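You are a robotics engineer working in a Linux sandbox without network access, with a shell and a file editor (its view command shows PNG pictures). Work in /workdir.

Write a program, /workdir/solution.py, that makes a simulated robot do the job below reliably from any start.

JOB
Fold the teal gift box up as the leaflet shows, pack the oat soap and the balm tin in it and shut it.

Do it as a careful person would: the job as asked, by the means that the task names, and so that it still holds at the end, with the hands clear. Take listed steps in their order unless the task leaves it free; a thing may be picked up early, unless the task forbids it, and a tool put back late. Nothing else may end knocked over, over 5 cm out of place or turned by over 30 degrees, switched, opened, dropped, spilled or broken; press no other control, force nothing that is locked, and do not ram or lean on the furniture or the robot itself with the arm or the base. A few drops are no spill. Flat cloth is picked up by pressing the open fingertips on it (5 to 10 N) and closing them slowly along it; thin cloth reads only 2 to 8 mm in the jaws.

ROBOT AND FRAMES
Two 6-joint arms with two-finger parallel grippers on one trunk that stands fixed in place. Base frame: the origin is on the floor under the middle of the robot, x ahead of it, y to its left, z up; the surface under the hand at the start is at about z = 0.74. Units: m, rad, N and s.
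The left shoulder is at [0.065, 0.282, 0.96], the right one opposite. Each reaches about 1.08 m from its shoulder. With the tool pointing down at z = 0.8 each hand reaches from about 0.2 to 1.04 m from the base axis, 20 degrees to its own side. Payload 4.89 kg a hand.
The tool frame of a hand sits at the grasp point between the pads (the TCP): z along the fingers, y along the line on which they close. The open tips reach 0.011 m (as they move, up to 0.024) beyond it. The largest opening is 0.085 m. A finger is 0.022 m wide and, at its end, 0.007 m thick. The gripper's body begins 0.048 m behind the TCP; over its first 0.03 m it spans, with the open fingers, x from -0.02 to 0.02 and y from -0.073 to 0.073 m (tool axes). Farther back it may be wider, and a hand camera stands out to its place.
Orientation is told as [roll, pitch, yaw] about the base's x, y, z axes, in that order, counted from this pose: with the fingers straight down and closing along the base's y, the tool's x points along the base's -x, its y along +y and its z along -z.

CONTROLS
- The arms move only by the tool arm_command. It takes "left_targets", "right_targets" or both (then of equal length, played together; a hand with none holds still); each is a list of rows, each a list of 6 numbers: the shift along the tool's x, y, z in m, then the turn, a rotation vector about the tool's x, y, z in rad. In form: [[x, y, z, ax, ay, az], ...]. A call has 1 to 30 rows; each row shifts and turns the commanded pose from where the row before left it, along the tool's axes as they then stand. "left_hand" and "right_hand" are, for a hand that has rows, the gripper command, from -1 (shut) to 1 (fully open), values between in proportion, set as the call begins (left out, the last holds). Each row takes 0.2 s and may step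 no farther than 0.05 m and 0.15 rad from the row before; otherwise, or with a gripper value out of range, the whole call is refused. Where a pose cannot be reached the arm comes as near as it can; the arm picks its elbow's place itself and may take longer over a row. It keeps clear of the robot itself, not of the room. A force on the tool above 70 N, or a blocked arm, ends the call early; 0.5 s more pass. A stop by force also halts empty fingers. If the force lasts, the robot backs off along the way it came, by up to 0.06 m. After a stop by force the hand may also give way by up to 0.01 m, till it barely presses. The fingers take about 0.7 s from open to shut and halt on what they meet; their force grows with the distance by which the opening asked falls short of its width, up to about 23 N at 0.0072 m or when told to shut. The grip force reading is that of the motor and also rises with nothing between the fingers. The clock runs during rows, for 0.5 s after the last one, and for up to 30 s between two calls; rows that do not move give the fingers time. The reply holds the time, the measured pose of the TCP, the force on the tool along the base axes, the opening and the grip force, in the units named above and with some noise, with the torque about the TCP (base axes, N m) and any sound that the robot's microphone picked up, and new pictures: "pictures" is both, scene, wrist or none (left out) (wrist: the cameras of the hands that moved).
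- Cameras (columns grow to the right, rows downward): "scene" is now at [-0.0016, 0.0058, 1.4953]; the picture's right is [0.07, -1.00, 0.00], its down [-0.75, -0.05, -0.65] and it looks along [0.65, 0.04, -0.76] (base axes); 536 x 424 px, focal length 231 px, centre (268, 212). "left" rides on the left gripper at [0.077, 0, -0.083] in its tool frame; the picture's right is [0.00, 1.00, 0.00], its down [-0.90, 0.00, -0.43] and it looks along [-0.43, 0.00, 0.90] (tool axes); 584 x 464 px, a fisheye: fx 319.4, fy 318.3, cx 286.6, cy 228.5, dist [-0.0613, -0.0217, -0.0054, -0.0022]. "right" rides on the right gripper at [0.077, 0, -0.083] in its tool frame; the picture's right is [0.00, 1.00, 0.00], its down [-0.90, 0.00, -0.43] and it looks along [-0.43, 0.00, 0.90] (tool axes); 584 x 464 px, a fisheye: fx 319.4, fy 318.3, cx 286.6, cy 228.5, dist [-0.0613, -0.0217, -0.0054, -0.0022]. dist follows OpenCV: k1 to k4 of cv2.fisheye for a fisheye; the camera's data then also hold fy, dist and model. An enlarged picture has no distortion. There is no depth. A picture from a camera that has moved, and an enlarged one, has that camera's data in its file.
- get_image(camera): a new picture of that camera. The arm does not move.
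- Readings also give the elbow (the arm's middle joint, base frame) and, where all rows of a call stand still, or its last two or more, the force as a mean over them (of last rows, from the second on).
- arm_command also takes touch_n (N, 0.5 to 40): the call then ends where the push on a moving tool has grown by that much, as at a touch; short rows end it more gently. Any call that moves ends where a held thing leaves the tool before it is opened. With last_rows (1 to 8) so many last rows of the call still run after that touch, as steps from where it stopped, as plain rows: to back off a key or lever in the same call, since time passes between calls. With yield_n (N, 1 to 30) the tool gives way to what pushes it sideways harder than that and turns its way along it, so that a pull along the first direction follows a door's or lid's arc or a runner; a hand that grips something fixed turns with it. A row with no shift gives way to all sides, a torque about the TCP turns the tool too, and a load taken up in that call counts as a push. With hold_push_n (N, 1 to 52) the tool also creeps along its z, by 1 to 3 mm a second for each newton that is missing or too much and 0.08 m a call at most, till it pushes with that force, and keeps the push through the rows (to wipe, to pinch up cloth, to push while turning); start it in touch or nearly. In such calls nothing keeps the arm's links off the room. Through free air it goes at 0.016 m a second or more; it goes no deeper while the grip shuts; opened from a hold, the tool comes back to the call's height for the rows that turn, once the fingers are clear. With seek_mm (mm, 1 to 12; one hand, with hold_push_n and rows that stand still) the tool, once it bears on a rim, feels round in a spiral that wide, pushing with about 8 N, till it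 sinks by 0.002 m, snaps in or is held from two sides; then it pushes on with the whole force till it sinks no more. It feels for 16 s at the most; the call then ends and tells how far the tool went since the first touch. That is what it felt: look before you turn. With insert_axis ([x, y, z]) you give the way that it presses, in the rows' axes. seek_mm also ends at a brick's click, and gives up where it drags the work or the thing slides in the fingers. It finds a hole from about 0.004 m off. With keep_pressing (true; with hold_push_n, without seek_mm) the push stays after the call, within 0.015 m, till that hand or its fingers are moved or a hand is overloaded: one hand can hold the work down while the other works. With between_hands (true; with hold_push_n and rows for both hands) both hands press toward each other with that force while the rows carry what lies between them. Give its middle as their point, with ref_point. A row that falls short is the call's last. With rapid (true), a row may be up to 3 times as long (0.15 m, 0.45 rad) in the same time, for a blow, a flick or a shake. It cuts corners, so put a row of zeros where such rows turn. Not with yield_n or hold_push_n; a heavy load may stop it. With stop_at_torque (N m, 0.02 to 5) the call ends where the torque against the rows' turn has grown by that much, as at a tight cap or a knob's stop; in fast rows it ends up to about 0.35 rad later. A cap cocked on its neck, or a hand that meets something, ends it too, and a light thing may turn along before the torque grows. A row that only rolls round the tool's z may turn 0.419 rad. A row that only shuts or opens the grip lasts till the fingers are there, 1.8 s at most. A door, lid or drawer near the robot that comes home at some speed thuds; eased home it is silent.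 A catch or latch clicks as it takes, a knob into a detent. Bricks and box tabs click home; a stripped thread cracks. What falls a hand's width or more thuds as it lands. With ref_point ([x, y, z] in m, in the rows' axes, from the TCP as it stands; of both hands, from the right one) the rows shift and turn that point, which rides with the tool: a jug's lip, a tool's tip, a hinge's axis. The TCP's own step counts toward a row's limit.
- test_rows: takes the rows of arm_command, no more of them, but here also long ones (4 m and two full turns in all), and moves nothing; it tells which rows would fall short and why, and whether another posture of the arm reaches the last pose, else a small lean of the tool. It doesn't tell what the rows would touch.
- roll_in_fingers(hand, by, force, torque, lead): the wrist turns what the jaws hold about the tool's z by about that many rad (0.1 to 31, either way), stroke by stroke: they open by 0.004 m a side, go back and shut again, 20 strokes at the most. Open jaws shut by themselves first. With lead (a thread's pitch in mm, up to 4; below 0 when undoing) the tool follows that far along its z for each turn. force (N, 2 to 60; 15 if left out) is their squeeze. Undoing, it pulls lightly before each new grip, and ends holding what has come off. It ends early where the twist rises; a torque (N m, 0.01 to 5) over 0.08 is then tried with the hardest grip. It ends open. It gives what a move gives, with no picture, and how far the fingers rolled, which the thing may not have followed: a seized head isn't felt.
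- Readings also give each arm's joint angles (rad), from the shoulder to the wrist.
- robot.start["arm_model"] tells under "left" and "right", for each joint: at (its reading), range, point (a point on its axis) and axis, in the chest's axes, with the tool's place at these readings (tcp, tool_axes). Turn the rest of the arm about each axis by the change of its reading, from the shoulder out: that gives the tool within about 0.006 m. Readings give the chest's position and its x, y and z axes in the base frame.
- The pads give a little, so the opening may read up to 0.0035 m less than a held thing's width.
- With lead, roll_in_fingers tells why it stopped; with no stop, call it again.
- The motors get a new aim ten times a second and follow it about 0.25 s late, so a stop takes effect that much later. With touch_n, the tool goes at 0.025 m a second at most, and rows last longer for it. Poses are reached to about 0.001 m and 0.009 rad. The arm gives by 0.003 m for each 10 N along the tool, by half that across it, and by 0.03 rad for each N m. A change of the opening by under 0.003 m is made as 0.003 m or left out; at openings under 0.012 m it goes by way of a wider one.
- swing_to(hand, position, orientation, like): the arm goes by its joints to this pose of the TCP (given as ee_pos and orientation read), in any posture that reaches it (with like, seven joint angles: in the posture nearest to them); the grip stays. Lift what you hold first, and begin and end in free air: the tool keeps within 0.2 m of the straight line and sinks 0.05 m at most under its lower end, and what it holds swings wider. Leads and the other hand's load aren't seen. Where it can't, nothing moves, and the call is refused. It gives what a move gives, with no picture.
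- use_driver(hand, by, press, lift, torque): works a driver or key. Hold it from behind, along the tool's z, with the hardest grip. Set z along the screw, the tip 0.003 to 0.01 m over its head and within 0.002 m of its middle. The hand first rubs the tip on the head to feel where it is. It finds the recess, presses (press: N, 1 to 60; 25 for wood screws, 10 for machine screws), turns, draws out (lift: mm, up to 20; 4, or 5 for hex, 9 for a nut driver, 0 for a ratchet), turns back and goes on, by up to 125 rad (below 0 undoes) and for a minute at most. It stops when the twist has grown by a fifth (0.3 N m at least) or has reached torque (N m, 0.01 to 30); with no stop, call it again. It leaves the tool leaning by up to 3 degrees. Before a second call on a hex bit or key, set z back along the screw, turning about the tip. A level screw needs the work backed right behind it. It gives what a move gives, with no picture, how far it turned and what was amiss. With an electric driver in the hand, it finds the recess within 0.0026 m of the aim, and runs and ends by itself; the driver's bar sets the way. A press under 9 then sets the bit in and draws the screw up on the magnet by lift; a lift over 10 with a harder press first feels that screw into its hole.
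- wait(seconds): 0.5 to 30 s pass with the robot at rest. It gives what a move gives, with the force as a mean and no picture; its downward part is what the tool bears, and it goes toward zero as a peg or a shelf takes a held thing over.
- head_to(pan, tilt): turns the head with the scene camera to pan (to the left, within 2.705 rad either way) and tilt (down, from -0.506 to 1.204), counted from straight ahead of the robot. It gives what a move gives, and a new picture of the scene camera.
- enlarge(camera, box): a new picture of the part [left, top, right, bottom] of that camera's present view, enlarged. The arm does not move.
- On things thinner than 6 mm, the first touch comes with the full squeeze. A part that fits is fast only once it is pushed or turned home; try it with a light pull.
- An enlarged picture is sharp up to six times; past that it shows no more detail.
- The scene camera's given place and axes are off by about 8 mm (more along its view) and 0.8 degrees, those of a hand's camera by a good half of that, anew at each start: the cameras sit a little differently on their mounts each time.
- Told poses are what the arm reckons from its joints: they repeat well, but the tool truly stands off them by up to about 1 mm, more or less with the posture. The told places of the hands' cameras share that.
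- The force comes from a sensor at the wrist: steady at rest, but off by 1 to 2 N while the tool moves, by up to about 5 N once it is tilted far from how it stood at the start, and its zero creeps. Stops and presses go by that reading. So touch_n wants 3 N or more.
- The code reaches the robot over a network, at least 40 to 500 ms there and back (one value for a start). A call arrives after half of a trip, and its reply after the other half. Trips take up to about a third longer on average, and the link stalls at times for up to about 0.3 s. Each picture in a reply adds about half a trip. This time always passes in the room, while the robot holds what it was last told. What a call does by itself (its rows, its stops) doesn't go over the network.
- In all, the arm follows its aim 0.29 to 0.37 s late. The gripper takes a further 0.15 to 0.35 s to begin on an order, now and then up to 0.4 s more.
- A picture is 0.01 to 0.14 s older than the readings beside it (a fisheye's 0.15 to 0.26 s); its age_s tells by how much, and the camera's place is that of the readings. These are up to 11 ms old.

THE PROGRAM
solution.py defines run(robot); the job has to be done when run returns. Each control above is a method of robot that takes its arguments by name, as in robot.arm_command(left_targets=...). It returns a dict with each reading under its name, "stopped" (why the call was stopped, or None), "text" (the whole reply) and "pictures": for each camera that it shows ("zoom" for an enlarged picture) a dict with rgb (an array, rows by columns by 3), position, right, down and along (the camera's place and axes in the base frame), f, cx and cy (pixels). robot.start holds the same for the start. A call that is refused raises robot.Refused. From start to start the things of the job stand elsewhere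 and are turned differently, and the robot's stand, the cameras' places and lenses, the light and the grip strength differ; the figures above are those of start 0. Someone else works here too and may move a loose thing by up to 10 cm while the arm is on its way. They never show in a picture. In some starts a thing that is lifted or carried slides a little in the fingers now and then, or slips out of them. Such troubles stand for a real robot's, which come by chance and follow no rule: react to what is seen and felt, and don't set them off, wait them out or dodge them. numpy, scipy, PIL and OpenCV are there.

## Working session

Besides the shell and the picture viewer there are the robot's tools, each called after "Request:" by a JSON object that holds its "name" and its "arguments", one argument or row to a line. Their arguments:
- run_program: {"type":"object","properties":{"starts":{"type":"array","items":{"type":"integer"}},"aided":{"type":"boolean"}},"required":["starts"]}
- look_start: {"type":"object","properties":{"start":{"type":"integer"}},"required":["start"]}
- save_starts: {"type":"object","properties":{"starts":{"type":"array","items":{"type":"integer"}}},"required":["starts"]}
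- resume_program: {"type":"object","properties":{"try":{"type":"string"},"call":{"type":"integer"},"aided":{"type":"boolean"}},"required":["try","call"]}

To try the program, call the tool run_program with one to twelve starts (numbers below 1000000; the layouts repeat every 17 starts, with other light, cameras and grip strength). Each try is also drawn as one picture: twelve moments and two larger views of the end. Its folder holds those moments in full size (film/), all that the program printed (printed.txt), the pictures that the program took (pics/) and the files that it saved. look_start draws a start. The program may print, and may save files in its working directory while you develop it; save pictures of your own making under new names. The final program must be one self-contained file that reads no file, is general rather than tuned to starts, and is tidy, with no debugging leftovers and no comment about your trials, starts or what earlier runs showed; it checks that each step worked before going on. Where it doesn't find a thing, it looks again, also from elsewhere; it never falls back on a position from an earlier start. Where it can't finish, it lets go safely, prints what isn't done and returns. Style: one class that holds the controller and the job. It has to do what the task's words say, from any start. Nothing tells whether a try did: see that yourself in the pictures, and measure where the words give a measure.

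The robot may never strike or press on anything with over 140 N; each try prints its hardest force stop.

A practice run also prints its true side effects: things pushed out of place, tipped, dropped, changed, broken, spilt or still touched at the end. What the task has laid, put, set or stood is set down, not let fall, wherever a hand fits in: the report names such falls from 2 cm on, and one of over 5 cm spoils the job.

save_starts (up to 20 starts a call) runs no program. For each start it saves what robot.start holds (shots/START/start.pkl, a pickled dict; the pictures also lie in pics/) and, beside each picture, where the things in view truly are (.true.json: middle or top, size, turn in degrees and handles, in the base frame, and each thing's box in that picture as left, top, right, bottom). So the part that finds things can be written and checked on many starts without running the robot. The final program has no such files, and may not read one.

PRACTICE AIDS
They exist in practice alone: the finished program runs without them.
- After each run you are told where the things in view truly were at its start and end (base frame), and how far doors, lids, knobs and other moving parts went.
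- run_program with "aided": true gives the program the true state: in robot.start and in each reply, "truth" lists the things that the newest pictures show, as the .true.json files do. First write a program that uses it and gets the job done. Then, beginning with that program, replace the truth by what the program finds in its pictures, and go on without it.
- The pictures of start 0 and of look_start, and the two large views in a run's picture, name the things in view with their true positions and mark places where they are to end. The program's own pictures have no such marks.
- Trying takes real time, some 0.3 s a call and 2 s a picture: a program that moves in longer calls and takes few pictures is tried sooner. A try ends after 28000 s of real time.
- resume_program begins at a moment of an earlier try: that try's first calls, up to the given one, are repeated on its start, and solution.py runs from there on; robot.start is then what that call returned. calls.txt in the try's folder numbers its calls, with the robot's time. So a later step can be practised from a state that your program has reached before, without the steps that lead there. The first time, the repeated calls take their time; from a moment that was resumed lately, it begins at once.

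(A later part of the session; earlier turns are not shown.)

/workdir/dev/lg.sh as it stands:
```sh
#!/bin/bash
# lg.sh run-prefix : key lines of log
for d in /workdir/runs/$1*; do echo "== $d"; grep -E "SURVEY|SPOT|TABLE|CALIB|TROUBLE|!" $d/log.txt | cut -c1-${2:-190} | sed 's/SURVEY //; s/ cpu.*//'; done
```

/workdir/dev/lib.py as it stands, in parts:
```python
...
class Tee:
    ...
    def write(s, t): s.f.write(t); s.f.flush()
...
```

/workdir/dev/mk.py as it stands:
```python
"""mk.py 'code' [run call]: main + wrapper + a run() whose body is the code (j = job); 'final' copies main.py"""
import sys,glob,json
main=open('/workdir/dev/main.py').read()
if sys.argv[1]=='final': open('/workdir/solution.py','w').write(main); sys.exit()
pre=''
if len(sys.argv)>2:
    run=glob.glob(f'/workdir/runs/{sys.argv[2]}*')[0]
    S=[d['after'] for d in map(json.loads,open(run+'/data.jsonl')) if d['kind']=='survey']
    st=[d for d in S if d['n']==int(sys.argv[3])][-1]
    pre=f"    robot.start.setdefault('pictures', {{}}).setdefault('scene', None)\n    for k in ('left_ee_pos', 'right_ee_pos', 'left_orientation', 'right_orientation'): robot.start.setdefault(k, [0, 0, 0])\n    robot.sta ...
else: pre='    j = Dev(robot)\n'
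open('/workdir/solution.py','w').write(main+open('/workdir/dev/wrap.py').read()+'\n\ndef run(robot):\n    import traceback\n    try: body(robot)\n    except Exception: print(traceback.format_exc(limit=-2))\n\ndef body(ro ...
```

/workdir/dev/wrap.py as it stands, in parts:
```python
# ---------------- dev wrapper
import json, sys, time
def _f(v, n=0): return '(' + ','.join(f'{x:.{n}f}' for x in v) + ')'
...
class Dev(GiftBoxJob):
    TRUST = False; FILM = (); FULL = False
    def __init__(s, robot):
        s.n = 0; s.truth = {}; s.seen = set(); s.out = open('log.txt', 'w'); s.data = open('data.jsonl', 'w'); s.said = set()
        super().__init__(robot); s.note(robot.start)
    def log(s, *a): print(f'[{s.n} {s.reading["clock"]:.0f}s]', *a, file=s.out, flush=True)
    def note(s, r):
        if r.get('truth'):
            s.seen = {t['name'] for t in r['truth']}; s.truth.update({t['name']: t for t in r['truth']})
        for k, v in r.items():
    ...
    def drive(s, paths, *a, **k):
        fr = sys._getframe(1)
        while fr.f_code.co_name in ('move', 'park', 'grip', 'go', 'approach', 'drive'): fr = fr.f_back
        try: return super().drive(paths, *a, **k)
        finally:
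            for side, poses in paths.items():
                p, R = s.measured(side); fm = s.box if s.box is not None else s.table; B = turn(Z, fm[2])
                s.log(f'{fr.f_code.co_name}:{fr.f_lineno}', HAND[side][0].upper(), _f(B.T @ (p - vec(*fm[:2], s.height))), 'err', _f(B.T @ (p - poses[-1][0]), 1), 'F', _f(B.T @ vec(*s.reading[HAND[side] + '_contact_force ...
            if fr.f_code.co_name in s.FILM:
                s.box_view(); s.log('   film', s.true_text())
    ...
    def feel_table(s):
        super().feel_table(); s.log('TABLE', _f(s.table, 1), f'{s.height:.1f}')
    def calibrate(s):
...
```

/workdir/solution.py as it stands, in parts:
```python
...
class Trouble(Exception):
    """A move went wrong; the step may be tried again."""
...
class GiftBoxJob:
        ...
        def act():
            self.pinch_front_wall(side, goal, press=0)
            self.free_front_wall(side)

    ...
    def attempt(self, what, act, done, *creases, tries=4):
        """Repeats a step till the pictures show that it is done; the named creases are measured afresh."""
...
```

View /workdir/runs/049_start48/film.png

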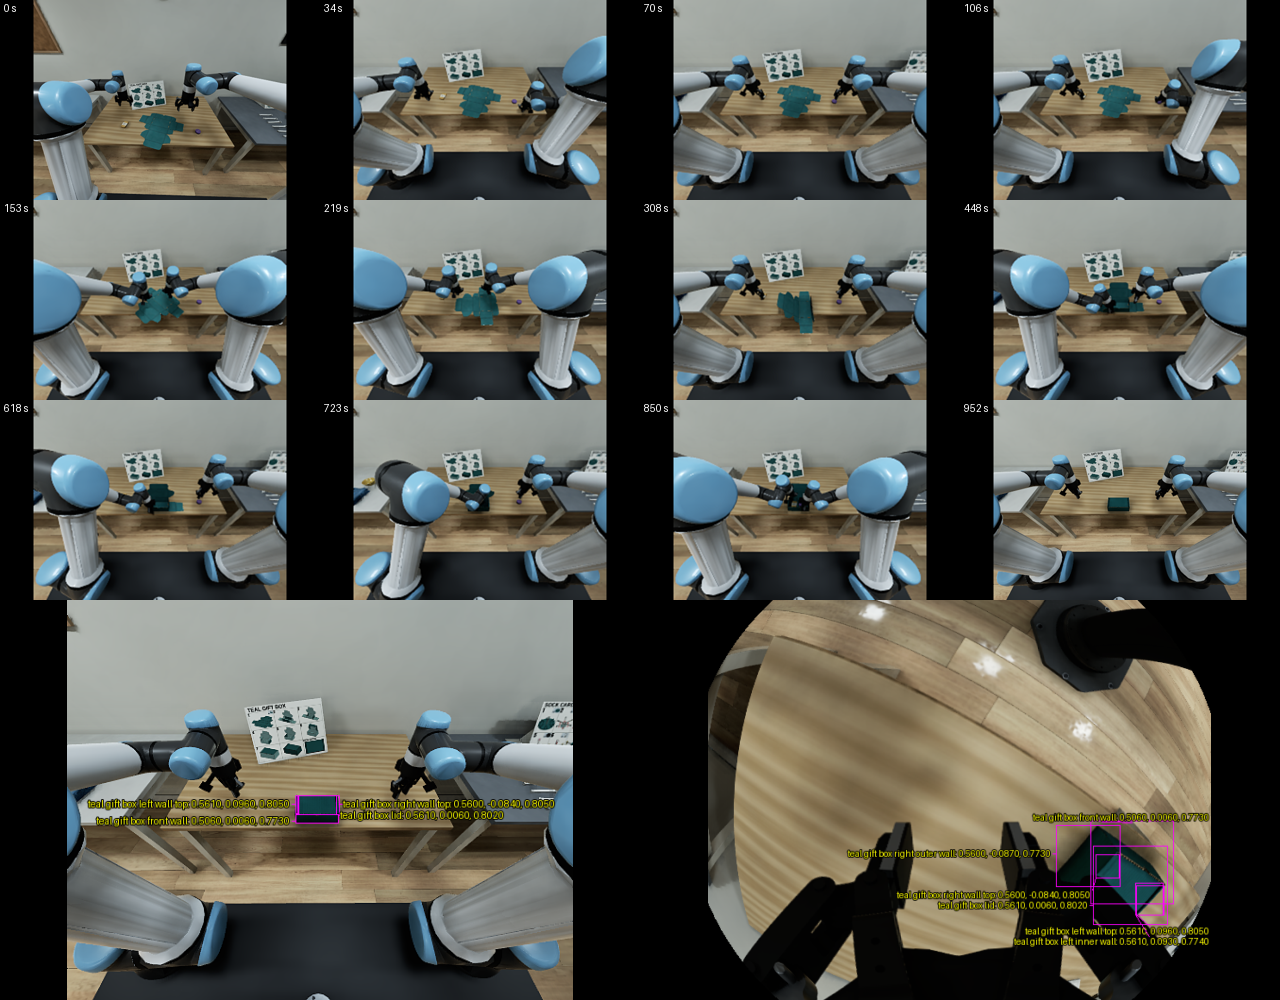

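```bash
cd /workdir/dev; for s in 41 47 42; do echo == $s; grep -E "SPOT|take:" ../runs/049_start$s/log.txt | cut -c1-110 | sed 's/ err (.*) F/ F/' | awk '{printf "%s | ", $0} NR%2==0{print ""}' | head -19; echo; done
```

```text
== 41
[35 80s] SPOT oat soap left 0.88 (792,345,28) err (0.7,0.8) 0 | [37 86s] take:684 L (-376,282,117) F (-1,-1,0) w82.2  | 
[39 87s] SPOT oat soap left 0.75 (793,345,28) err (1.7,0.8) 0 | [40 89s] take:689 L (-375,283,68) F (-0,-0,1) w82.2  | 
[41 92s] take:690 L (-375,283,28) F (-1,0,1) w82.2  | [42 94s] take:691 L (-375,283,28) F (-0,-0,0) w45.9  | 
[48 103s] SPOT oat soap left 0.75 (785,383,28) err (1.7,0.8) 0 | [52 109s] SPOT balm tin left 0.00 -  | 
[56 115s] SPOT balm tin right 0.96 (736,-386,0) err (0.6,-0.2) 60 | [58 120s] take:684 R (212,-152,117) F (-1,-0,0) w82.5  | 
[60 121s] SPOT balm tin right 0.92 (737,-385,0) err (1.6,0.8) 60 | [61 123s] take:689 R (212,-151,67) F (-1,0,1) w82.5  | 
[62 125s] take:690 R (211,-151,28) F (-1,0,1) w82.5  | [63 128s] take:691 R (211,-151,28) F (-1,0,1) w40.3  | 
[64 130s] take:695 R (211,-151,28) F (-1,0,-0) w82.2  | [65 132s] take:696 R (211,-152,118) F (-1,0,-1) w82.2  | 
[66 135s] take:697 R (83,-214,199) F (-0,-0,-0) w82.2  | [69 138s] SPOT balm tin left 0.00 -  | 
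[73 145s] SPOT balm tin right 0.97 (691,-362,0) err (1.6,0.8) 61 | [75 150s] take:684 R (167,-178,118) F (-1,0,1) w82.2  | 
[77 151s] SPOT balm tin right 0.91 (691,-361,0) err (1.6,1.8) 61 | [78 153s] take:689 R (166,-177,67) F (-1,0,0) w82.2  | 
[79 155s] take:690 R (166,-177,27) F (-1,0,1) w82.2  | [80 158s] take:691 R (166,-177,27) F (-1,0,1) w47.7  | 
[86 166s] SPOT balm tin right 0.92 (686,-438,0) err (1.6,1.8) 60 | [307 714s] take:684 L (-378,132,118) F (-0,-1,0) w82.5  | 
[309 716s] SPOT oat soap left 0.75 (785,382,28) err (1.7,-0.2) 0 | [310 718s] take:689 L (-376,130,68) F (-0,-1,1) w82.5  | 
[311 720s] take:690 L (-377,130,28) F (-1,-1,1) w82.5  | [312 722s] take:691 L (-376,130,29) F (-1,-0,1) w45.9  | 
[325 743s] SPOT oat soap scene 0.57 (664,42,-2) err (3.0,-0.7) 2 | [326 746s] take:684 R (441,23,117) F (-1,-0,1) w82.8  | 
[328 748s] SPOT balm tin right 0.92 (685,-439,0) err (0.6,0.8) 60 | [329 750s] take:689 R (441,22,67) F (-1,-1,1) w82.8  | 
[330 752s] take:690 R (441,22,28) F (-1,-0,1) w82.8  | [331 755s] take:691 R (441,22,28) F (-1,-0,1) w47.1  | 
[344 774s] SPOT balm tin scene 0.79 (664,-23,0) err (5.0,0.2) 57 | 
== 47
[34 65s] SPOT oat soap left 0.86 (768,229,76) err (-0.9,-1.0) 0 | [36 71s] take:684 L (-272,164,118) F (-0,-1,0) w82.5  | 
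[38 72s] SPOT oat soap left 0.76 (768,231,76) err (-0.9,1.0) 0 | [39 73s] take:689 L (-274,164,68) F (-1,-0,0) w82.5  | 
[40 76s] take:690 L (-274,164,28) F (-0,-0,0) w82.5  | [41 78s] take:691 L (-274,164,28) F (-0,-0,0) w46.0  | 
[47 87s] SPOT oat soap left 0.78 (720,385,76) err (-0.9,0.0) 0 | [51 94s] SPOT balm tin left 0.00 -  | 
[55 99s] SPOT balm tin right 0.96 (657,-346,0) err (-0.9,1.0) 82 | [57 104s] take:684 R (287,7,117) F (-1,-0,-0) w82.5  | 
[59 105s] SPOT balm tin right 0.91 (657,-346,0) err (-0.9,1.0) 82 | [60 106s] take:689 R (288,8,68) F (-1,-0,-0) w82.5  | 
[61 109s] take:690 R (287,8,28) F (-1,-1,-0) w82.5  | [62 111s] take:691 R (288,8,27) F (-1,0,-0) w47.1  | 
[68 119s] SPOT balm tin right 0.91 (666,-399,0) err (0.1,1.0) 81 | [303 638s] take:684 L (-387,151,117) F (-0,-1,0) w82.1  | 
[305 639s] SPOT oat soap left 0.78 (720,386,76) err (-0.9,1.0) 0 | [306 640s] take:689 L (-387,151,68) F (-0,-1,0) w82.1  | 
[307 643s] take:690 L (-387,151,28) F (-0,-0,0) w82.1  | [308 645s] take:691 L (-387,151,28) F (-0,-1,0) w46.0  | 
[321 665s] SPOT oat soap scene 0.56 (567,38,-2) err (1.4,-0.1) 4 | [322 667s] take:684 R (394,112,116) F (-2,-1,-0) w82.5  | 
[324 669s] SPOT balm tin right 0.91 (665,-400,0) err (-0.9,0.0) 81 | [325 670s] take:689 R (395,111,68) F (-2,-1,-0) w82.5  | 
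[326 672s] take:690 R (396,111,28) F (-1,-0,-1) w82.5  | [327 675s] take:691 R (395,111,28) F (-2,-1,-0) w40.5  | 
[328 677s] take:695 R (395,111,28) F (-1,-1,-0) w82.5  | [329 678s] take:696 R (395,111,118) F (-1,-1,-0) w82.5  | 
[330 680s] take:697 R (309,-41,200) F (-1,-1,-0) w82.5  | [333 683s] SPOT balm tin left 0.00 -  | 
[337 688s] SPOT balm tin right 0.93 (748,-410,0) err (-0.9,0.0) 84 | [339 692s] take:684 R (404,195,118) F (-2,-1,0) w82.5  | 
[341 694s] SPOT balm tin right 0.91 (748,-410,0) err (-0.9,0.0) 84 | [342 695s] take:689 R (402,194,68) F (-1,-1,-0) w82.5  | 
[343 697s] take:690 R (403,194,27) F (-1,-0,-1) w82.5  | [344 700s] take:691 R (403,194,27) F (-1,-0,-0) w47.7  | 
[357 718s] SPOT balm tin scene 0.83 (571,-28,0) err (5.1,-0.1) 84 | 
== 42
[36 83s] SPOT oat soap left 0.80 (811,405,16) err (1.1,-1.8) 1 | [38 88s] take:684 L (-223,256,118) F (-1,0,-1) w82.4  | 
[40 89s] SPOT oat soap left 0.77 (811,406,14) err (1.1,-0.8) -1 | [41 91s] take:689 L (-223,257,68) F (1,1,0) w82.4  | 
[42 94s] take:690 L (-223,257,28) F (0,0,-0) w82.4  | [43 97s] take:691 L (-223,257,28) F (0,0,-1) w38.5  | 
[44 99s] take:695 L (-223,257,28) F (1,0,-0) w82.4  | [45 101s] take:696 L (-224,256,118) F (-0,0,-1) w82.4  | 
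[46 103s] take:697 L (-282,47,200) F (0,1,0) w82.4  | [49 107s] SPOT oat soap left 0.69 (885,435,14) err (2.1,-1.8) -1 | 
[51 112s] take:684 L (-196,331,117) F (1,1,0) w82.4  | [53 113s] SPOT oat soap left 0.77 (884,436,14) err (1.1,-0.8) -1 | 
[54 115s] take:689 L (-197,331,68) F (1,0,-0) w82.4  | [55 118s] take:690 L (-197,331,28) F (0,0,-0) w82.4  | 
[56 121s] take:691 L (-197,331,28) F (-0,0,0) w46.0  | [62 129s] SPOT oat soap left 0.76 (826,440,12) err (1.1,-0.8) -2 | 
[66 136s] SPOT balm tin left 0.00 -  | [70 142s] SPOT balm tin right 0.94 (721,-201,0) err (0.0,1.2) -31 | 
[72 147s] take:684 R (169,-212,118) F (1,-1,0) w82.4  | [74 148s] SPOT balm tin right 0.92 (721,-201,0) err (0.0,1.2) -31 | 
[75 150s] take:689 R (170,-213,68) F (0,-0,0) w82.4  | [76 153s] take:690 R (170,-213,27) F (0,-1,0) w82.4  | 
[77 155s] take:691 R (170,-213,28) F (0,-1,0) w47.3  | [83 165s] SPOT balm tin right 0.92 (726,-379,0) err (0.0,1.2) -32 | 
[287 685s] take:684 L (-454,143,115) F (-1,0,-0) w81.9  | [289 686s] SPOT oat soap left 0.78 (827,441,12) err (2.1,0.2) -2 | 
[290 688s] take:689 L (-454,143,68) F (0,-0,0) w81.9  | [291 691s] take:690 L (-455,143,28) F (0,-0,-0) w81.9  | 
[292 694s] take:691 L (-455,143,28) F (1,-0,-0) w46.0  | [305 715s] SPOT oat soap scene 0.64 (665,34,-6) err (2.9,-0.8) 2 | 
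[306 718s] take:684 R (369,87,117) F (1,-0,0) w82.4  | [308 720s] SPOT balm tin right 0.92 (725,-380,0) err (-1.0,0.2) -32 | 
[309 722s] take:689 R (371,86,68) F (1,1,1) w82.4  | [310 724s] take:690 R (371,86,28) F (0,-0,1) w82.4  | 
[311 727s] take:691 R (371,86,28) F (1,-0,1) w47.3  | [324 747s] SPOT balm tin scene 0.79 (663,-31,0) err (3.8,-1.1) -30 | 
```

```bash
cd /workdir/dev; grep -nE "self\.(move|approach|grip|go|drive|park|wait)\(" main.py | awk -F: '$1>880' | cut -c1-130 | grep -vE "park|wait" | sed 's/  */ /g' | head -70
```

```text
881: self.approach(side, shifted(pose, 110, -40, 60), shifted(pose, 80, 12), shifted(pose, y=12), width=0)
890: self.move(RIGHT, *over, *press, step=18)
892: self.move(RIGHT, *back, step=18)
915: self.approach(side, *(shifted(poses[0], *offset) for offset in way_in), width=0)
916: self.move(side, *poses, step=20)
918: self.move(side, *poses[-2:3:-1], drawn_back(poses[4], 70))
937: self.move(side, *arc, step=12)
938: self.move(side, *arc[-2::-1], step=8)
939: self.move(side, shifted(arc[0], 110, 10))
966: self.approach(side, outer_finger(110, 2), width=50)
967: self.move(side, rolling[-1], step=15)
969: self.approach(side, outer_finger(110, 55, x=230), outer_finger(35, 55, x=200), width=50)
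970: self.move(side, outer_finger(32, 55, x=150), outer_finger(42, 52, x=125), outer_finger(48, 48, x=108),
973: self.approach(side, inner_finger(vec(250, -3, 110), 40), inner_finger(vec(250, -3, 12), 40), width=0)
975: self.move(-side, (pivot + tilt @ (point - pivot) + 3 * Z, tilt @ grip), step=4)
976: self.move(side, inner_finger(vec(210, -3, 12), 40), step=15)
977: self.move(-side, self.on_front_wall(), self.on_front_wall(-6), step=3)
978: self.move(side, *(raising(*stage) for stage in ((15, 116, 40), (30, 114, 42), (45, 113, 46), (60, 112, 50))), step
979: self.move(side, *[raising(60, 112, 50, 50)] * 3, raising(75, 110, 50, 50), raising(90, 110, 50, 50), width=50, ste
981: self.move(side, *over, *rolling, step=15)
982: self.move(side, *[astride(0, 44, 30)] * 2, astride(-4, 42, 22), astride(-8, 42, 10), width=42, step=8)
983: self.move(side, astride(-8, 36), astride(-8, 32), astride(-8, 30), width=30)
984: self.move(side, astride(-8, 24), astride(-8, 15), astride(-8, 15), astride(-4, 12), astride(0, 10),
986: self.grip(side, 30)
988: self.move(side, shifted(self.here(side), z=80))
989: self.approach(side, *[above] * 3, width=0)
990: self.move(side, shifted(above, z=-20), step=4)
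1014: self.move(side, shifted(pose, z=9), frame=self.table, step=20)
1015: self.approach(side, holding(210, -30, 16))
1017: self.move(side, holding(170, -30, 84), holding(half * x, -10, 84), holding(half * x, 6, 55, half * lean),
1019: self.move(side, holding(half * x, 6, 9.5, half * lean), touch_n=4)
1021: self.grip(side, ITEM_WIDTH[item] + 6)
1022: self.move(side, holding(half * x, 6, 9.5, half * lean), step=5)
1024: self.move(side, pushed, step=6, spin=4.5)
1025: self.move(side, drawn_back(shifted(pushed, x=half), 40), holding(half * x, -22, 110), step=25)
1045: self.approach(RIGHT, shifted(upright, 150, -30, 80), drawn_back(upright, 70), width=40)
1046: self.move(RIGHT, upright, step=20)
1047: self.grip(RIGHT, 0)
1050: self.move(RIGHT, *(pinch(1 - 6 * share, 81 * share) for share in np.linspace(.1, 1, 10) if 81 * share > self.folds['f
1052: self.move(RIGHT, *(pinch(0, flap) for flap in (72, 64, 56, 50)))
1053: self.grip(RIGHT, 30)
1082: self.approach(LEFT, shifted(behind, 130, -20, 70), shifted(behind, 90, 0, 20), width=0)
1084: self.move(LEFT, behind)
1085: self.move(LEFT, backstop, step=8)
1090: self.approach(RIGHT, shifted(poses[0], 170, -20, 50), shifted(poses[0], 0, -10, 45), shifted(poses[0], z=15), width=w
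1091: self.move(RIGHT, *poses, step=12)
1092: self.move(RIGHT, on_lid(83, -10), on_lid(90, -10), shifted(on_lid(90, -10), z=-3), step=6)
1093: self.move(LEFT, behind)
```

```bash
cd /workdir/dev; python3 - <<'EOF'
s=open('wrap.py').read()
s=s.replace("        try: return super().drive(paths, *a, **k)\n","""        src = linecache.getline(fr.f_code.co_filename, fr.f_lineno); act = None
        for f in s.FAULTS:
            if f[0] in src and sys._getframe(1).f_code.co_name != 'drive':
                f[1] -= 1
                if f[1] == 0: act = f[2]; s.log('FAULT', f)
        try:
            if act == 'skip': return False
            if act and act.startswith('drop'):
                side, = paths; super().drive({side: paths[side][:int(act[4])]}, *a, **k); super().drive({side: [s.aim[side]] * 4}, width=62); super().drive({side: [s.aim[side]] * 4}, width=40); raise Trouble('injected drop')
            r = super().drive(paths, *a, **k)
            if act == 'abort': raise Trouble('injected')
            return r
""").replace("import json, sys, time","import json, sys, time, linecache").replace("TRUST = False;","TRUST = False; FAULTS = []; SETS = {}; SHIFTS = [];")
s=s.replace("super().feel_table(); s.log(","super().feel_table(); s.FAULTS, s.SHIFTS = s.SETS.get(round(s.table[0], -1), ([], [])); s.log(")
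s+='''    def attempt(s, what, act, done, *creases, **k):
        def shifted_act():
            for f in list(s.SHIFTS):
                if f[0] in what: s.SHIFTS.remove(f); s.box = s.box + f[1]; s.log('FAULT', f)
            act()
        super().attempt(what, shifted_act, done, *creases, **k)
'''
open('wrap.py','w').write(s)
s=open('lg.sh').read().replace("TROUBLE|","TROUBLE|FAULT|"); open('lg.sh','w').write(s)
EOF
python3 mk.py "j.SETS={480:([['raising(75',1,'abort'],['*over, *rolling',1+0,'none'],['*over, *rolling',1,'abort'],['*poses, step=12',1,'abort'],['holding(170',1,'drop2']],[]),
 530:([['above, z=-20',1,'skip'],['astride(0, 44, 30)',3,'abort'],['holding(170',2,'drop1'],['grip(RIGHT, 0)',1,'abort']],[('right back ear',(40,30,5))]),
 580:([['*over, *press',1,'abort'],['raising(*stage)',1,'abort']],[('blank',(30,-40,8)),('front wall',(-30,40,0)),('soap',(20,-35,0)),('lid',(-15,35,6)),('left wing',(10,12,0))])}
j.run()"; python3 -c "import ast;ast.parse(open('/workdir/solution.py').read())"
```

```text
(no output)
```

Request:
{"name": "run_program", "arguments": {
  "starts": [51,56,53],
  "aided": true
}}

```text
start 51: the program ran to its end; ended at 1226 s after 494 calls; force stops 0; side effects: none; picture: runs/050_start51/film.png
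truly, at the start (base frame, m): teal gift box middle [0.635, 0.048, 0.741], turned -76.0 degrees; oat soap middle [0.715, 0.309, 0.749], turned 82.0 degrees; teal gift box inside top [0.639, 0.049, 0.743], turned -76.0 degrees; balm tin middle [0.594, -0.226, 0.749], turned 32.0 degrees; teal gift box left inner wall middle [0.589, 0.236, 0.741], turned to 0.0 degrees (shut 90.0, open 0.0); teal gift box left wall top middle [0.597, 0.203, 0.741], turned to 0.0 degrees (shut 90.0, open 0.0); teal gift box left outer wall middle [0.606, 0.169, 0.741], turned to -0.0 degrees (shut 90.0, open 0.0); teal gift box right front ear middle [0.581, -0.083, 0.741], turned to -0.0 degrees (shut 90.0, open 0.0); teal gift box left front ear middle [0.527, 0.138, 0.741], turned to -0.0 degrees (shut 90.0, open 0.0); teal gift box right inner wall middle [0.682, -0.141, 0.741], turned to 0.0 degrees (shut 90.0, open 0.0); teal gift box left back ear middle [0.69, 0.178, 0.741], turned to 0.0 degrees (shut 90.0, open 0.0); teal gift box right wall top middle [0.673, -0.108, 0.741], turned to 0.0 degrees (shut 90.0, open 0.0); teal gift box right outer wall middle [0.665, -0.074, 0.741], turned to -0.0 degrees (shut 90.0, open 0.0); teal gift box front wall middle [0.553, 0.027, 0.741], turned to 0.0 degrees (shut 90.0, open 0.0); teal gift box left lid wing middle [0.775, 0.19, 0.741], turned to 0.0 degrees (shut 90.0, open 0.0); teal gift box back wall middle [0.719, 0.068, 0.741], turned to -0.0 degrees (shut 90.0, open 0.0)
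truly, at the end (base frame, m): teal gift box middle [0.549, 0.001, 0.741], turned -86.0 degrees; oat soap middle [0.535, -0.003, 0.752], turned 4.0 degrees; teal gift box left wall top middle [0.543, 0.091, 0.805], turned to 81.7 degrees (shut 90.0, open 0.0); teal gift box right wall top middle [0.555, -0.089, 0.805], turned to 80.9 degrees (shut 90.0, open 0.0); teal gift box left outer wall middle [0.543, 0.094, 0.773], turned to 89.6 degrees (shut 90.0, open 0.0); teal gift box left lid wing middle [0.541, 0.082, 0.789], turned to 89.9 degrees (shut 90.0, open 0.0); teal gift box right lid wing middle [0.551, -0.082, 0.789], turned to 88.9 degrees (shut 90.0, open 0.0); teal gift box right outer wall middle [0.555, -0.093, 0.773], turned to 89.6 degrees (shut 90.0, open 0.0); teal gift box left front ear middle [0.512, 0.089, 0.772], turned to 89.5 degrees (shut 90.0, open 0.0); teal gift box left inner wall middle [0.543, 0.087, 0.775], turned to 97.6 degrees (shut 90.0, open 0.0); teal gift box right inner wall middle [0.554, -0.085, 0.775], turned to 98.4 degrees (shut 90.0, open 0.0); teal gift box lid middle [0.549, 0.001, 0.812], turned to 80.9 degrees (shut 90.0, open 0.0); teal gift box tuck flap middle [0.498, -0.003, 0.791], turned to 97.5 degrees (shut 90.0, open 0.0); teal gift box front wall middle [0.494, -0.003, 0.773], turned to 89.2 degrees (shut 90.0, open 0.0); teal gift box back wall middle [0.602, 0.004, 0.773], turned to 91.2 degrees (shut 90.0, open 0.0)
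truly, parts that move: teal gift box left inner wall turns from 90 (shut) to 0 (open) degrees: 0 at the start, 0 to 109.8 on the way, 97.6 at the end; teal gift box left wall top turns from 90 (shut) to 0 (open) degrees: 0 at the start, -0.1 to 99 on the way, 81.7 at the end; teal gift box left outer wall turns from 90 (shut) to 0 (open) degrees: -0 at the start, -0.4 to 90.4 on the way, 89.6 at the end; teal gift box right front ear turns from 90 (shut) to 0 (open) degrees: -0 at the start, -18.9 to 148.4 on the way, 89.5 at the end; teal gift box left front ear turns from 90 (shut) to 0 (open) degrees: -0 at the start, -18.9 to 147.7 on the way, 89.5 at the end; teal gift box right inner wall turns from 90 (shut) to 0 (open) degrees: 0 at the start, 0 to 109.3 on the way, 98.4 at the end; teal gift box left back ear turns from 90 (shut) to 0 (open) degrees: 0 at the start, -24.4 to 144.4 on the way, 89.5 at the end; teal gift box right wall top turns from 90 (shut) to 0 (open) degrees: 0 at the start, -0.1 to 99.5 on the way, 80.9 at the end
Trying again: injected
Trying again: a hand fell short: out of reach
Trying again: injected
Trying again: injected drop
Trying again: injected
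The box is folded, packed and shut.

start 56: the program ran to its end; ended at 772 s after 360 calls; force stops 0; side effects: none; picture: runs/050_start56/film.png
truly, at the start (base frame, m): teal gift box middle [0.708, 0.06, 0.741], turned -96.0 degrees; oat soap middle [0.799, 0.409, 0.749], turned -53.0 degrees; teal gift box inside top [0.712, 0.06, 0.743], turned -96.0 degrees; balm tin middle [0.663, -0.238, 0.749], turned -10.0 degrees; teal gift box right inner wall middle [0.688, -0.133, 0.741], turned to 0.0 degrees (shut 90.0, open 0.0); teal gift box right wall top middle [0.692, -0.099, 0.741], turned to 0.0 degrees (shut 90.0, open 0.0); teal gift box left front ear middle [0.636, 0.182, 0.741], turned to -0.0 degrees (shut 90.0, open 0.0); teal gift box right outer wall middle [0.695, -0.064, 0.741], turned to -0.0 degrees (shut 90.0, open 0.0); teal gift box left inner wall middle [0.728, 0.253, 0.741], turned to 0.0 degrees (shut 90.0, open 0.0); teal gift box right back ear middle [0.78, -0.062, 0.741], turned to 0.0 degrees (shut 90.0, open 0.0); teal gift box left wall top middle [0.724, 0.219, 0.741], turned to 0.0 degrees (shut 90.0, open 0.0); teal gift box right front ear middle [0.613, -0.045, 0.741], turned to -0.0 degrees (shut 90.0, open 0.0); teal gift box left outer wall middle [0.721, 0.184, 0.741], turned to -0.0 degrees (shut 90.0, open 0.0); teal gift box right lid wing middle [0.866, -0.062, 0.741], turned to 0.0 degrees (shut 90.0, open 0.0); teal gift box front wall middle [0.623, 0.069, 0.741], turned to 0.0 degrees (shut 90.0, open 0.0); teal gift box left back ear middle [0.803, 0.165, 0.741], turned to 0.0 degrees (shut 90.0, open 0.0)
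truly, at the end (base frame, m): teal gift box middle [0.617, -0.003, 0.741], turned -91.0 degrees; oat soap middle [0.799, 0.409, 0.749], turned -53.0 degrees; teal gift box inside top [0.621, -0.003, 0.743], turned -91.0 degrees; balm tin middle [0.673, -0.38, 0.749], turned -10.0 degrees; teal gift box right wall top middle [0.614, -0.137, 0.793], turned to 39.9 degrees (shut 90.0, open 0.0); teal gift box right lid wing middle [0.668, -0.109, 0.857], turned to -0.4 degrees (shut 90.0, open 0.0); teal gift box right inner wall middle [0.615, -0.108, 0.808], turned to 67.6 degrees (shut 90.0, open 0.0); teal gift box left lid wing middle [0.671, 0.102, 0.857], turned to 1.3 degrees (shut 90.0, open 0.0); teal gift box right outer wall middle [0.615, -0.116, 0.766], turned to 49.8 degrees (shut 90.0, open 0.0); teal gift box left wall top middle [0.618, 0.087, 0.805], turned to 80.7 degrees (shut 90.0, open 0.0); teal gift box right front ear middle [0.584, -0.093, 0.772], turned to 88.6 degrees (shut 90.0, open 0.0); teal gift box left front ear middle [0.587, 0.088, 0.772], turned to 89.5 degrees (shut 90.0, open 0.0); teal gift box left outer wall middle [0.618, 0.091, 0.773], turned to 89.6 degrees (shut 90.0, open 0.0); teal gift box right back ear middle [0.645, -0.094, 0.771], turned to 87.0 degrees (shut 90.0, open 0.0); teal gift box left inner wall middle [0.618, 0.084, 0.775], turned to 98.5 degrees (shut 90.0, open 0.0); teal gift box left back ear middle [0.648, 0.087, 0.771], turned to 89.5 degrees (shut 90.0, open 0.0)
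truly, parts that move: teal gift box right inner wall turns from 90 (shut) to 0 (open) degrees: 0 at the start, 0 to 117.9 on the way, 67.6 at the end; teal gift box right wall top turns from 90 (shut) to 0 (open) degrees: 0 at the start, -0.1 to 99.5 on the way, 39.9 at the end; teal gift box left front ear turns from 90 (shut) to 0 (open) degrees: -0 at the start, -19.2 to 145.8 on the way, 89.5 at the end; teal gift box right outer wall turns from 90 (shut) to 0 (open) degrees: -0 at the start, -0.4 to 90.4 on the way, 49.8 at the end; teal gift box left inner wall turns from 90 (shut) to 0 (open) degrees: 0 at the start, 0 to 112.3 on the way, 98.5 at the end; teal gift box right back ear turns from 90 (shut) to 0 (open) degrees: 0 at the start, -23 to 144.8 on the way, 87 at the end; teal gift box left wall top turns from 90 (shut) to 0 (open) degrees: 0 at the start, -0.1 to 98 on the way, 80.7 at the end; teal gift box right front ear turns from 90 (shut) to 0 (open) degrees: -0 at the start, -19.2 to 149.1 on the way, 88.6 at the end
Trying again: the box has moved
Trying again: injected
Stopped, as locking the right wall failed. Not done: the side walls, packing, shutting the lid.

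start 53: the program ran to its end; ended at 744 s after 359 calls; force stops 0; side effects: none; picture: runs/050_start53/film.png
truly, at the start (base frame, m): teal gift box middle [0.751, -0.061, 0.741], turned -58.0 degrees; oat soap middle [0.823, 0.315, 0.749], turned 169.0 degrees; teal gift box inside top [0.754, -0.059, 0.743], turned -58.0 degrees; balm tin middle [0.784, -0.42, 0.749], turned -17.0 degrees; teal gift box right front ear middle [0.741, -0.202, 0.741], turned to -0.0 degrees (shut 90.0, open 0.0); teal gift box front wall middle [0.679, -0.107, 0.741], turned to 0.0 degrees (shut 90.0, open 0.0); teal gift box right outer wall middle [0.818, -0.167, 0.741], turned to -0.0 degrees (shut 90.0, open 0.0); teal gift box left front ear middle [0.619, -0.011, 0.741], turned to -0.0 degrees (shut 90.0, open 0.0); teal gift box right wall top middle [0.837, -0.196, 0.741], turned to 0.0 degrees (shut 90.0, open 0.0); teal gift box right inner wall middle [0.855, -0.225, 0.741], turned to 0.0 degrees (shut 90.0, open 0.0); teal gift box left outer wall middle [0.684, 0.044, 0.741], turned to -0.0 degrees (shut 90.0, open 0.0); teal gift box right back ear middle [0.883, -0.112, 0.741], turned to 0.0 degrees (shut 90.0, open 0.0); teal gift box back wall middle [0.823, -0.015, 0.741], turned to -0.0 degrees (shut 90.0, open 0.0); teal gift box left wall top middle [0.665, 0.074, 0.741], turned to 0.0 degrees (shut 90.0, open 0.0); teal gift box left inner wall middle [0.647, 0.102, 0.741], turned to 0.0 degrees (shut 90.0, open 0.0)
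truly, at the end (base frame, m): teal gift box middle [0.668, -0.003, 0.741], turned -92.0 degrees; oat soap middle [0.823, 0.38, 0.749], turned 169.0 degrees; teal gift box inside top [0.672, -0.003, 0.743], turned -92.0 degrees; balm tin middle [0.784, -0.42, 0.749], turned -17.0 degrees; teal gift box left inner wall middle [0.673, 0.161, 0.784], turned to 76.8 degrees (shut 90.0, open 0.0); teal gift box right inner wall middle [0.661, -0.197, 0.743], turned to 0.2 degrees (shut 90.0, open 0.0); teal gift box right lid wing middle [0.724, -0.11, 0.857], turned to 1.2 degrees (shut 90.0, open 0.0); teal gift box left wall top middle [0.673, 0.156, 0.753], turned to 0.4 degrees (shut 90.0, open 0.0); teal gift box right wall top middle [0.662, -0.163, 0.742], turned to 0.4 degrees (shut 90.0, open 0.0); teal gift box left lid wing middle [0.731, 0.1, 0.857], turned to 1.5 degrees (shut 90.0, open 0.0); teal gift box right outer wall middle [0.663, -0.128, 0.742], turned to 0.7 degrees (shut 90.0, open 0.0); teal gift box right front ear middle [0.632, -0.093, 0.773], turned to 87.5 degrees (shut 90.0, open 0.0); teal gift box left outer wall middle [0.672, 0.122, 0.747], turned to 9.8 degrees (shut 90.0, open 0.0); teal gift box left front ear middle [0.638, 0.09, 0.773], turned to 86.7 degrees (shut 90.0, open 0.0); teal gift box right back ear middle [0.697, -0.096, 0.773], turned to 84.5 degrees (shut 90.0, open 0.0); teal gift box left back ear middle [0.703, 0.088, 0.773], turned to 85.2 degrees (shut 90.0, open 0.0)
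truly, parts that move: teal gift box right front ear turns from 90 (shut) to 0 (open) degrees: -0 at the start, -17.7 to 147.4 on the way, 87.5 at the end; teal gift box front wall turns from 90 (shut) to 0 (open) degrees: 0 at the start, 0 to 142.8 on the way, 85.3 at the end; teal gift box right outer wall turns from 90 (shut) to 0 (open) degrees: -0 at the start, -0 to 4.6 on the way, 0.7 at the end; teal gift box left front ear turns from 90 (shut) to 0 (open) degrees: -0 at the start, -17.7 to 146.1 on the way, 86.7 at the end; teal gift box right wall top turns from 90 (shut) to 0 (open) degrees: 0 at the start, -0.1 to 0.4 on the way, 0.4 at the end; teal gift box right inner wall turns from 90 (shut) to 0 (open) degrees: 0 at the start, 0 to 0.2 on the way, 0.2 at the end; teal gift box left outer wall turns from 90 (shut) to 0 (open) degrees: -0 at the start, -0.3 to 56.7 on the way, 9.8 at the end; teal gift box right back ear turns from 90 (shut) to 0 (open) degrees: 0 at the start, -24.9 to 143 on the way, 84.5 at the end
Trying again: the box has moved
Trying again: the box has moved
Trying again: injected
Trying again: injected
Stopped, as locking the left wall failed. Not done: the side walls, packing, shutting the lid.
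```

```bash
cd /workdir/dev; for s in 51 56 53; do echo == $s; grep -E "SURVEY|TROUBLE|FAULT|heard|SPOT.*scene" ../runs/050_start$s/log.txt | awk -F'[[ ]' '$2>225' | sed -E 's/SURVEY //; s/ cpu.*//; s/ [LR][FB]E=[-0-9/]+//g; s/ (FW|BW)=[0-9/]+//g' | cut -c1-170; done
```

```text
== 51
[237 580s] FAULT ['raising(75', 0, 'abort']
[238 583s] TROUBLE injected
[245 598s] (-3.1,81.6,1.2) (-0.1,0.4,0.3) LOW=43/43 agree 341
[259 637s] TROUBLE a hand fell short: out of reach
[266 652s] (-3.7,83.9,1.5) (0.3,-0.3,0.3) LOW=50/49 agree 341
[289 711s] ! heard click, click
[294 721s] (-3.0,85.7,1.9) (-0.0,-0.5,0.7) LOW=89/90 LWT=92/82 LIW=96/98 agree 319
[307 751s] FAULT ['*over, *rolling', 0, 'none']
[307 751s] FAULT ['*over, *rolling', 0, 'abort']
[308 755s] TROUBLE injected
[315 769s] (-4.8,87.2,2.2) (0.2,-0.0,0.3) LOW=89/90 LWT=91/82 LIW=96/98 agree 323
[339 821s] ! heard click, click
[344 831s] (0.1,78.0,0.5) (0.1,-0.2,0.5) ROW=89/90 RWT=90/81 RIW=98/98 LOW=89/90 LWT=91/82 LIW=97/98 agree 261
[354 852s] FAULT ['holding(170', 0, 'drop2']
[357 860s] TROUBLE injected drop
[362 872s] (0.0,78.0,0.5) (0.0,-0.2,0.5) ROW=89/90 RWT=96/81 RIW=92/98 LOW=89/90 LWT=97/82 LIW=91/98 agree 270
[363 872s] SPOT oat soap scene 0.57 (549,18,6) err (1.8,-0.0) -1
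[381 906s] (0.1,78.1,0.5) (0.1,-0.1,0.5) ROW=89/90 RWT=94/81 RIW=94/98 LOW=89/90 LWT=95/82 LIW=93/98 agree 266
[382 906s] SPOT balm tin scene 0.64 (575,-40,0) err (16.9,-6.1) -39
[398 958s] (0.6,79.6,1.1) (-0.4,-0.6,0.5) ROW=89/90 RWT=94/81 RIW=95/98 RLW=88/88 LOW=89/90 LWT=93/82 LIW=95/98 agree 246
[414 1010s] (0.4,79.5,1.4) (0.4,0.3,0.5) ROW=89/90 RWT=93/81 RIW=95/98 RLW=88/88 LOW=89/90 LWT=91/82 LIW=96/98 LLW=90/90 agree 268
[431 1056s] (-0.0,83.8,2.3) (-0.1,-0.4,0.4) TF=45 ROW=89/90 RWT=92/81 RIW=98/98 RLW=88/88 LOW=89/90 LWT=89/82 LIW=98/98 LLW=90/90 agree 241
[438 1072s] FAULT ['*poses, step=12', 0, 'abort']
[439 1078s] TROUBLE injected
[446 1093s] (-0.1,83.5,2.5) (-0.1,0.4,-0.3) lid=54 TF=45 ROW=89/90 RWT=92/81 RIW=98/98 RLW=88/89 LOW=89/90 LWT=89/82 LIW=98/98 LLW=90/90 agree 129
[462 1136s] (-0.2,80.8,2.7) (-0.1,2.6,0.3) lid=81 TF=91 ROW=89/90 RWT=92/81 RIW=98/98 RLW=88/89 LOW=89/90 LWT=87/82 LIW=100/98 LLW=90/90 agree 128
[478 1180s] (0.2,76.1,3.1) (0.3,2.8,0.4) lid=84 TF=75 ROW=89/90 RWT=92/81 RIW=98/98 RLW=92/89 LOW=88/90 LWT=85/82 LIW=101/98 LLW=90/90 agree 121
[494 1225s] (-0.2,69.3,4.0) (0.8,0.0,0.3) lid=92 TF=89 ROW=89/90 RWT=93/81 RIW=98/98 RLW=92/89 LOW=89/90 LWT=82/82 LIW=102/98 LLW=90/90 agree 157
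== 56
[242 534s] FAULT ['above, z=-20', 0, 'skip']
[247 543s] (-2.1,86.9,1.1) (-1.3,1.2,0.4) LOW=88/90 LWT=90/69 LIW=92/109 agree 257
[266 582s] ! heard click, click
[271 591s] (-1.9,79.2,0.6) (-1.1,1.5,0.3) LOW=89/90 LWT=87/81 LIW=96/98 agree 229
[285 620s] FAULT ['astride(0, 44, 30)', 0, 'abort']
[287 624s] TROUBLE injected
[294 637s] (1.3,80.8,-0.8) (-1.9,1.1,0.4) ROW=73/39 RWT=0/28 RIW=0/54 LOW=89/90 LWT=88/81 LIW=95/98 agree 235
[316 680s] (1.7,83.7,-1.2) (-1.6,0.9,0.3) ROW=22/18 RWT=98/34 RIW=82/49 LOW=89/90 LWT=89/81 LIW=93/98 agree 255
[338 726s] (1.3,85.6,-0.7) (-1.9,0.8,0.3) ROW=50/49 RWT=31/40 RIW=70/64 LOW=89/90 LWT=90/81 LIW=94/98 agree 233
[360 771s] (1.6,87.8,-0.4) (-1.7,1.0,0.5) ROW=51/50 RWT=34/40 RIW=72/68 LOW=89/90 LWT=91/81 LIW=93/98 agree 246
== 53
[244 506s] (-0.2,76.4,-2.6) (-0.1,1.5,0.0) agree 341
[260 541s] FAULT ['raising(*stage)', 0, 'abort']
[261 543s] TROUBLE injected
[268 556s] (0.9,81.0,-2.0) (-0.0,2.0,-0.0) LOW=24/24 agree 316
[295 612s] (3.5,83.4,-2.4) (0.6,1.5,0.1) LOW=12/12 LIW=62/63 agree 313
[327 681s] (2.4,85.5,-1.8) (0.5,1.6,0.1) LOW=15/14 LIW=68/69 agree 314
[359 744s] (2.8,88.7,-1.9) (-0.0,0.8,0.2) LOW=10/10 LIW=76/77 agree 336
```

```bash
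cd /workdir/dev; grep -E "^\[(29[5-9]|30[0-8]) " ../runs/050_start51/log.txt | cut -c1-120; echo; grep -E "^\[(31[6-9]|32[0-9]|33[0-3]) " ../runs/050_start51/log.txt | grep roll_side | cut -c1-120; echo; grep -E "^\[(34[0-9]|35[0-6]) " ../runs/050_start56/log.txt | cut -c1-120; grep -E "^\[(25[2-9]) " ../runs/050_start51/log.txt | cut -c1-120
```

```text
[295 727s] pinch_front_wall:810 L (-51,-55,114) err (0.6,0.1,0.5) F (-0,-1,-0) w40.0 
[298 731s] pinch_front_wall:812 L (-51,-55,28) err (-0.0,-0.1,-0.5) F (-0,-1,0) w40.0 
[299 734s] pinch_front_wall:814 L (-51,-55,29) err (0.2,0.0,-0.1) F (-1,-2,2) w2.8 
[300 735s] pinch_front_wall:822 L (-51,-54,29) err (0.1,0.7,6.0) F (-1,-4,15) w2.8 
[301 738s] roll_side:973 R (271,-4,32) err (-0.3,-0.7,5.9) F (-2,1,1) w0.0 
[303 741s] roll_side:975 L (-55,-55,36) err (-0.5,0.5,-0.3) F (-0,-1,-1) w4.0 
[304 743s] roll_side:976 R (230,-3,26) err (-0.6,0.0,-0.4) F (-2,1,0) w0.0 
[305 745s] roll_side:977 L (-52,-54,35) err (-0.3,0.7,12.5) F (-4,-7,32) w3.2 
[306 748s] roll_side:978 R (173,-3,108) err (-0.0,-0.0,0.3) F (-2,1,0) w0.0 
[307 751s] roll_side:979 R (132,-3,100) err (0.2,0.3,-0.4) F (-2,1,0) w49.6 
[307 751s] FAULT ['*over, *rolling', 0, 'none']
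[307 751s] FAULT ['*over, *rolling', 0, 'abort']
[308 755s] roll_side:981 R (71,-3,54) err (-0.4,0.3,0.3) F (0,0,0) w49.6 
[308 755s] TROUBLE injected

[324 789s] roll_side:973 R (271,-3,26) err (0.1,0.3,-0.1) F (-2,1,0) w0.0 
[326 792s] roll_side:975 L (-55,-54,36) err (-0.1,1.0,-0.1) F (1,-1,-1) w2.8 
[327 794s] roll_side:976 R (231,-2,25) err (-0.0,0.5,-0.7) F (-2,1,0) w0.0 
[328 796s] roll_side:977 L (-51,-54,29) err (0.4,0.9,5.9) F (1,-4,14) w2.8 
[329 798s] roll_side:978 R (174,-3,108) err (0.3,0.1,-0.1) F (-2,1,-0) w0.0 
[330 801s] roll_side:979 R (132,-3,100) err (0.4,0.0,-0.6) F (-1,1,0) w50.0 
[331 804s] roll_side:981 R (70,-3,55) err (-0.6,0.3,1.0) F (-0,0,2) w50.4 
[332 807s] roll_side:982 R (78,-3,32) err (1.0,0.4,2.9) F (5,-2,9) w41.6 
[333 808s] roll_side:983 R (82,-2,34) err (-0.1,0.6,3.0) F (1,0,7) w29.2 

[342 734s] pinch_front_wall:812 L (-52,-55,29) err (-0.5,0.1,0.1) F (-0,-1,0) w40.0 
[343 736s] pinch_front_wall:814 L (-52,-55,29) err (-0.5,0.2,0.4) F (-1,-1,0) w2.9 
[344 737s] pinch_front_wall:822 L (-52,-55,29) err (-0.5,0.2,6.4) F (-1,-4,15) w2.9 
[345 740s] roll_side:969 R (203,-3,68) err (0.1,0.1,0.3) F (1,-0,-0) w49.9 
[347 746s] roll_side:970 R (72,-3,55) err (0.7,0.1,1.1) F (1,0,1) w49.9 
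[348 749s] roll_side:982 R (79,-3,32) err (1.8,0.4,2.4) F (4,-1,6) w42.4 
[349 751s] roll_side:983 R (85,-2,31) err (2.6,0.8,-0.0) F (4,-1,2) w29.6 
[350 753s] roll_side:984 R (91,-3,32) err (0.7,0.2,4.7) F (1,-2,11) w9.1 
[351 756s] roll_side:986 R (91,-3,32) err (0.7,-0.0,5.1) F (-0,0,-1) w29.9 
[352 757s] roll_side:988 R (91,-3,107) err (0.5,0.1,0.0) F (0,-0,-0) w29.9 
[353 758s] roll_side:989 R (91,-3,106) err (0.6,-0.3,0.3) F (0,0,-0) w0.0 
[355 762s] roll_side:990 R (90,-2,90) err (-0.4,1.1,3.6) F (1,-1,10) w0.0 
[356 764s] roll_side:991 R (309,-51,200) err (-0.1,0.8,-0.3) F (0,-0,0) w0.0 
[252 615s] reach_behind_wing:881 L (-109,122,152) err (-0.5,0.5,-0.2) F (-1,-1,-0) w0.0 
[254 620s] nudge_back_wall:937 L (-101,38,157) err (-0.1,0.7,-0.0) F (-1,1,1) w0.0 
[255 623s] nudge_back_wall:938 L (-108,109,152) err (0.2,-0.4,0.0) F (0,-1,0) w0.0 
[256 626s] nudge_back_wall:939 L (-217,120,152) err (0.9,0.4,-0.9) F (0,-1,-0) w0.0 
[257 631s] roll_side:969 L (-203,-3,67) err (-0.5,-0.1,-0.0) F (1,-1,0) w49.6 
[259 637s] roll_side:970 L (-70,-2,81) err (1.5,1.3,27.1) F (-4,-10,59) w52.0 
[259 637s] TROUBLE a hand fell short: out of reach
```

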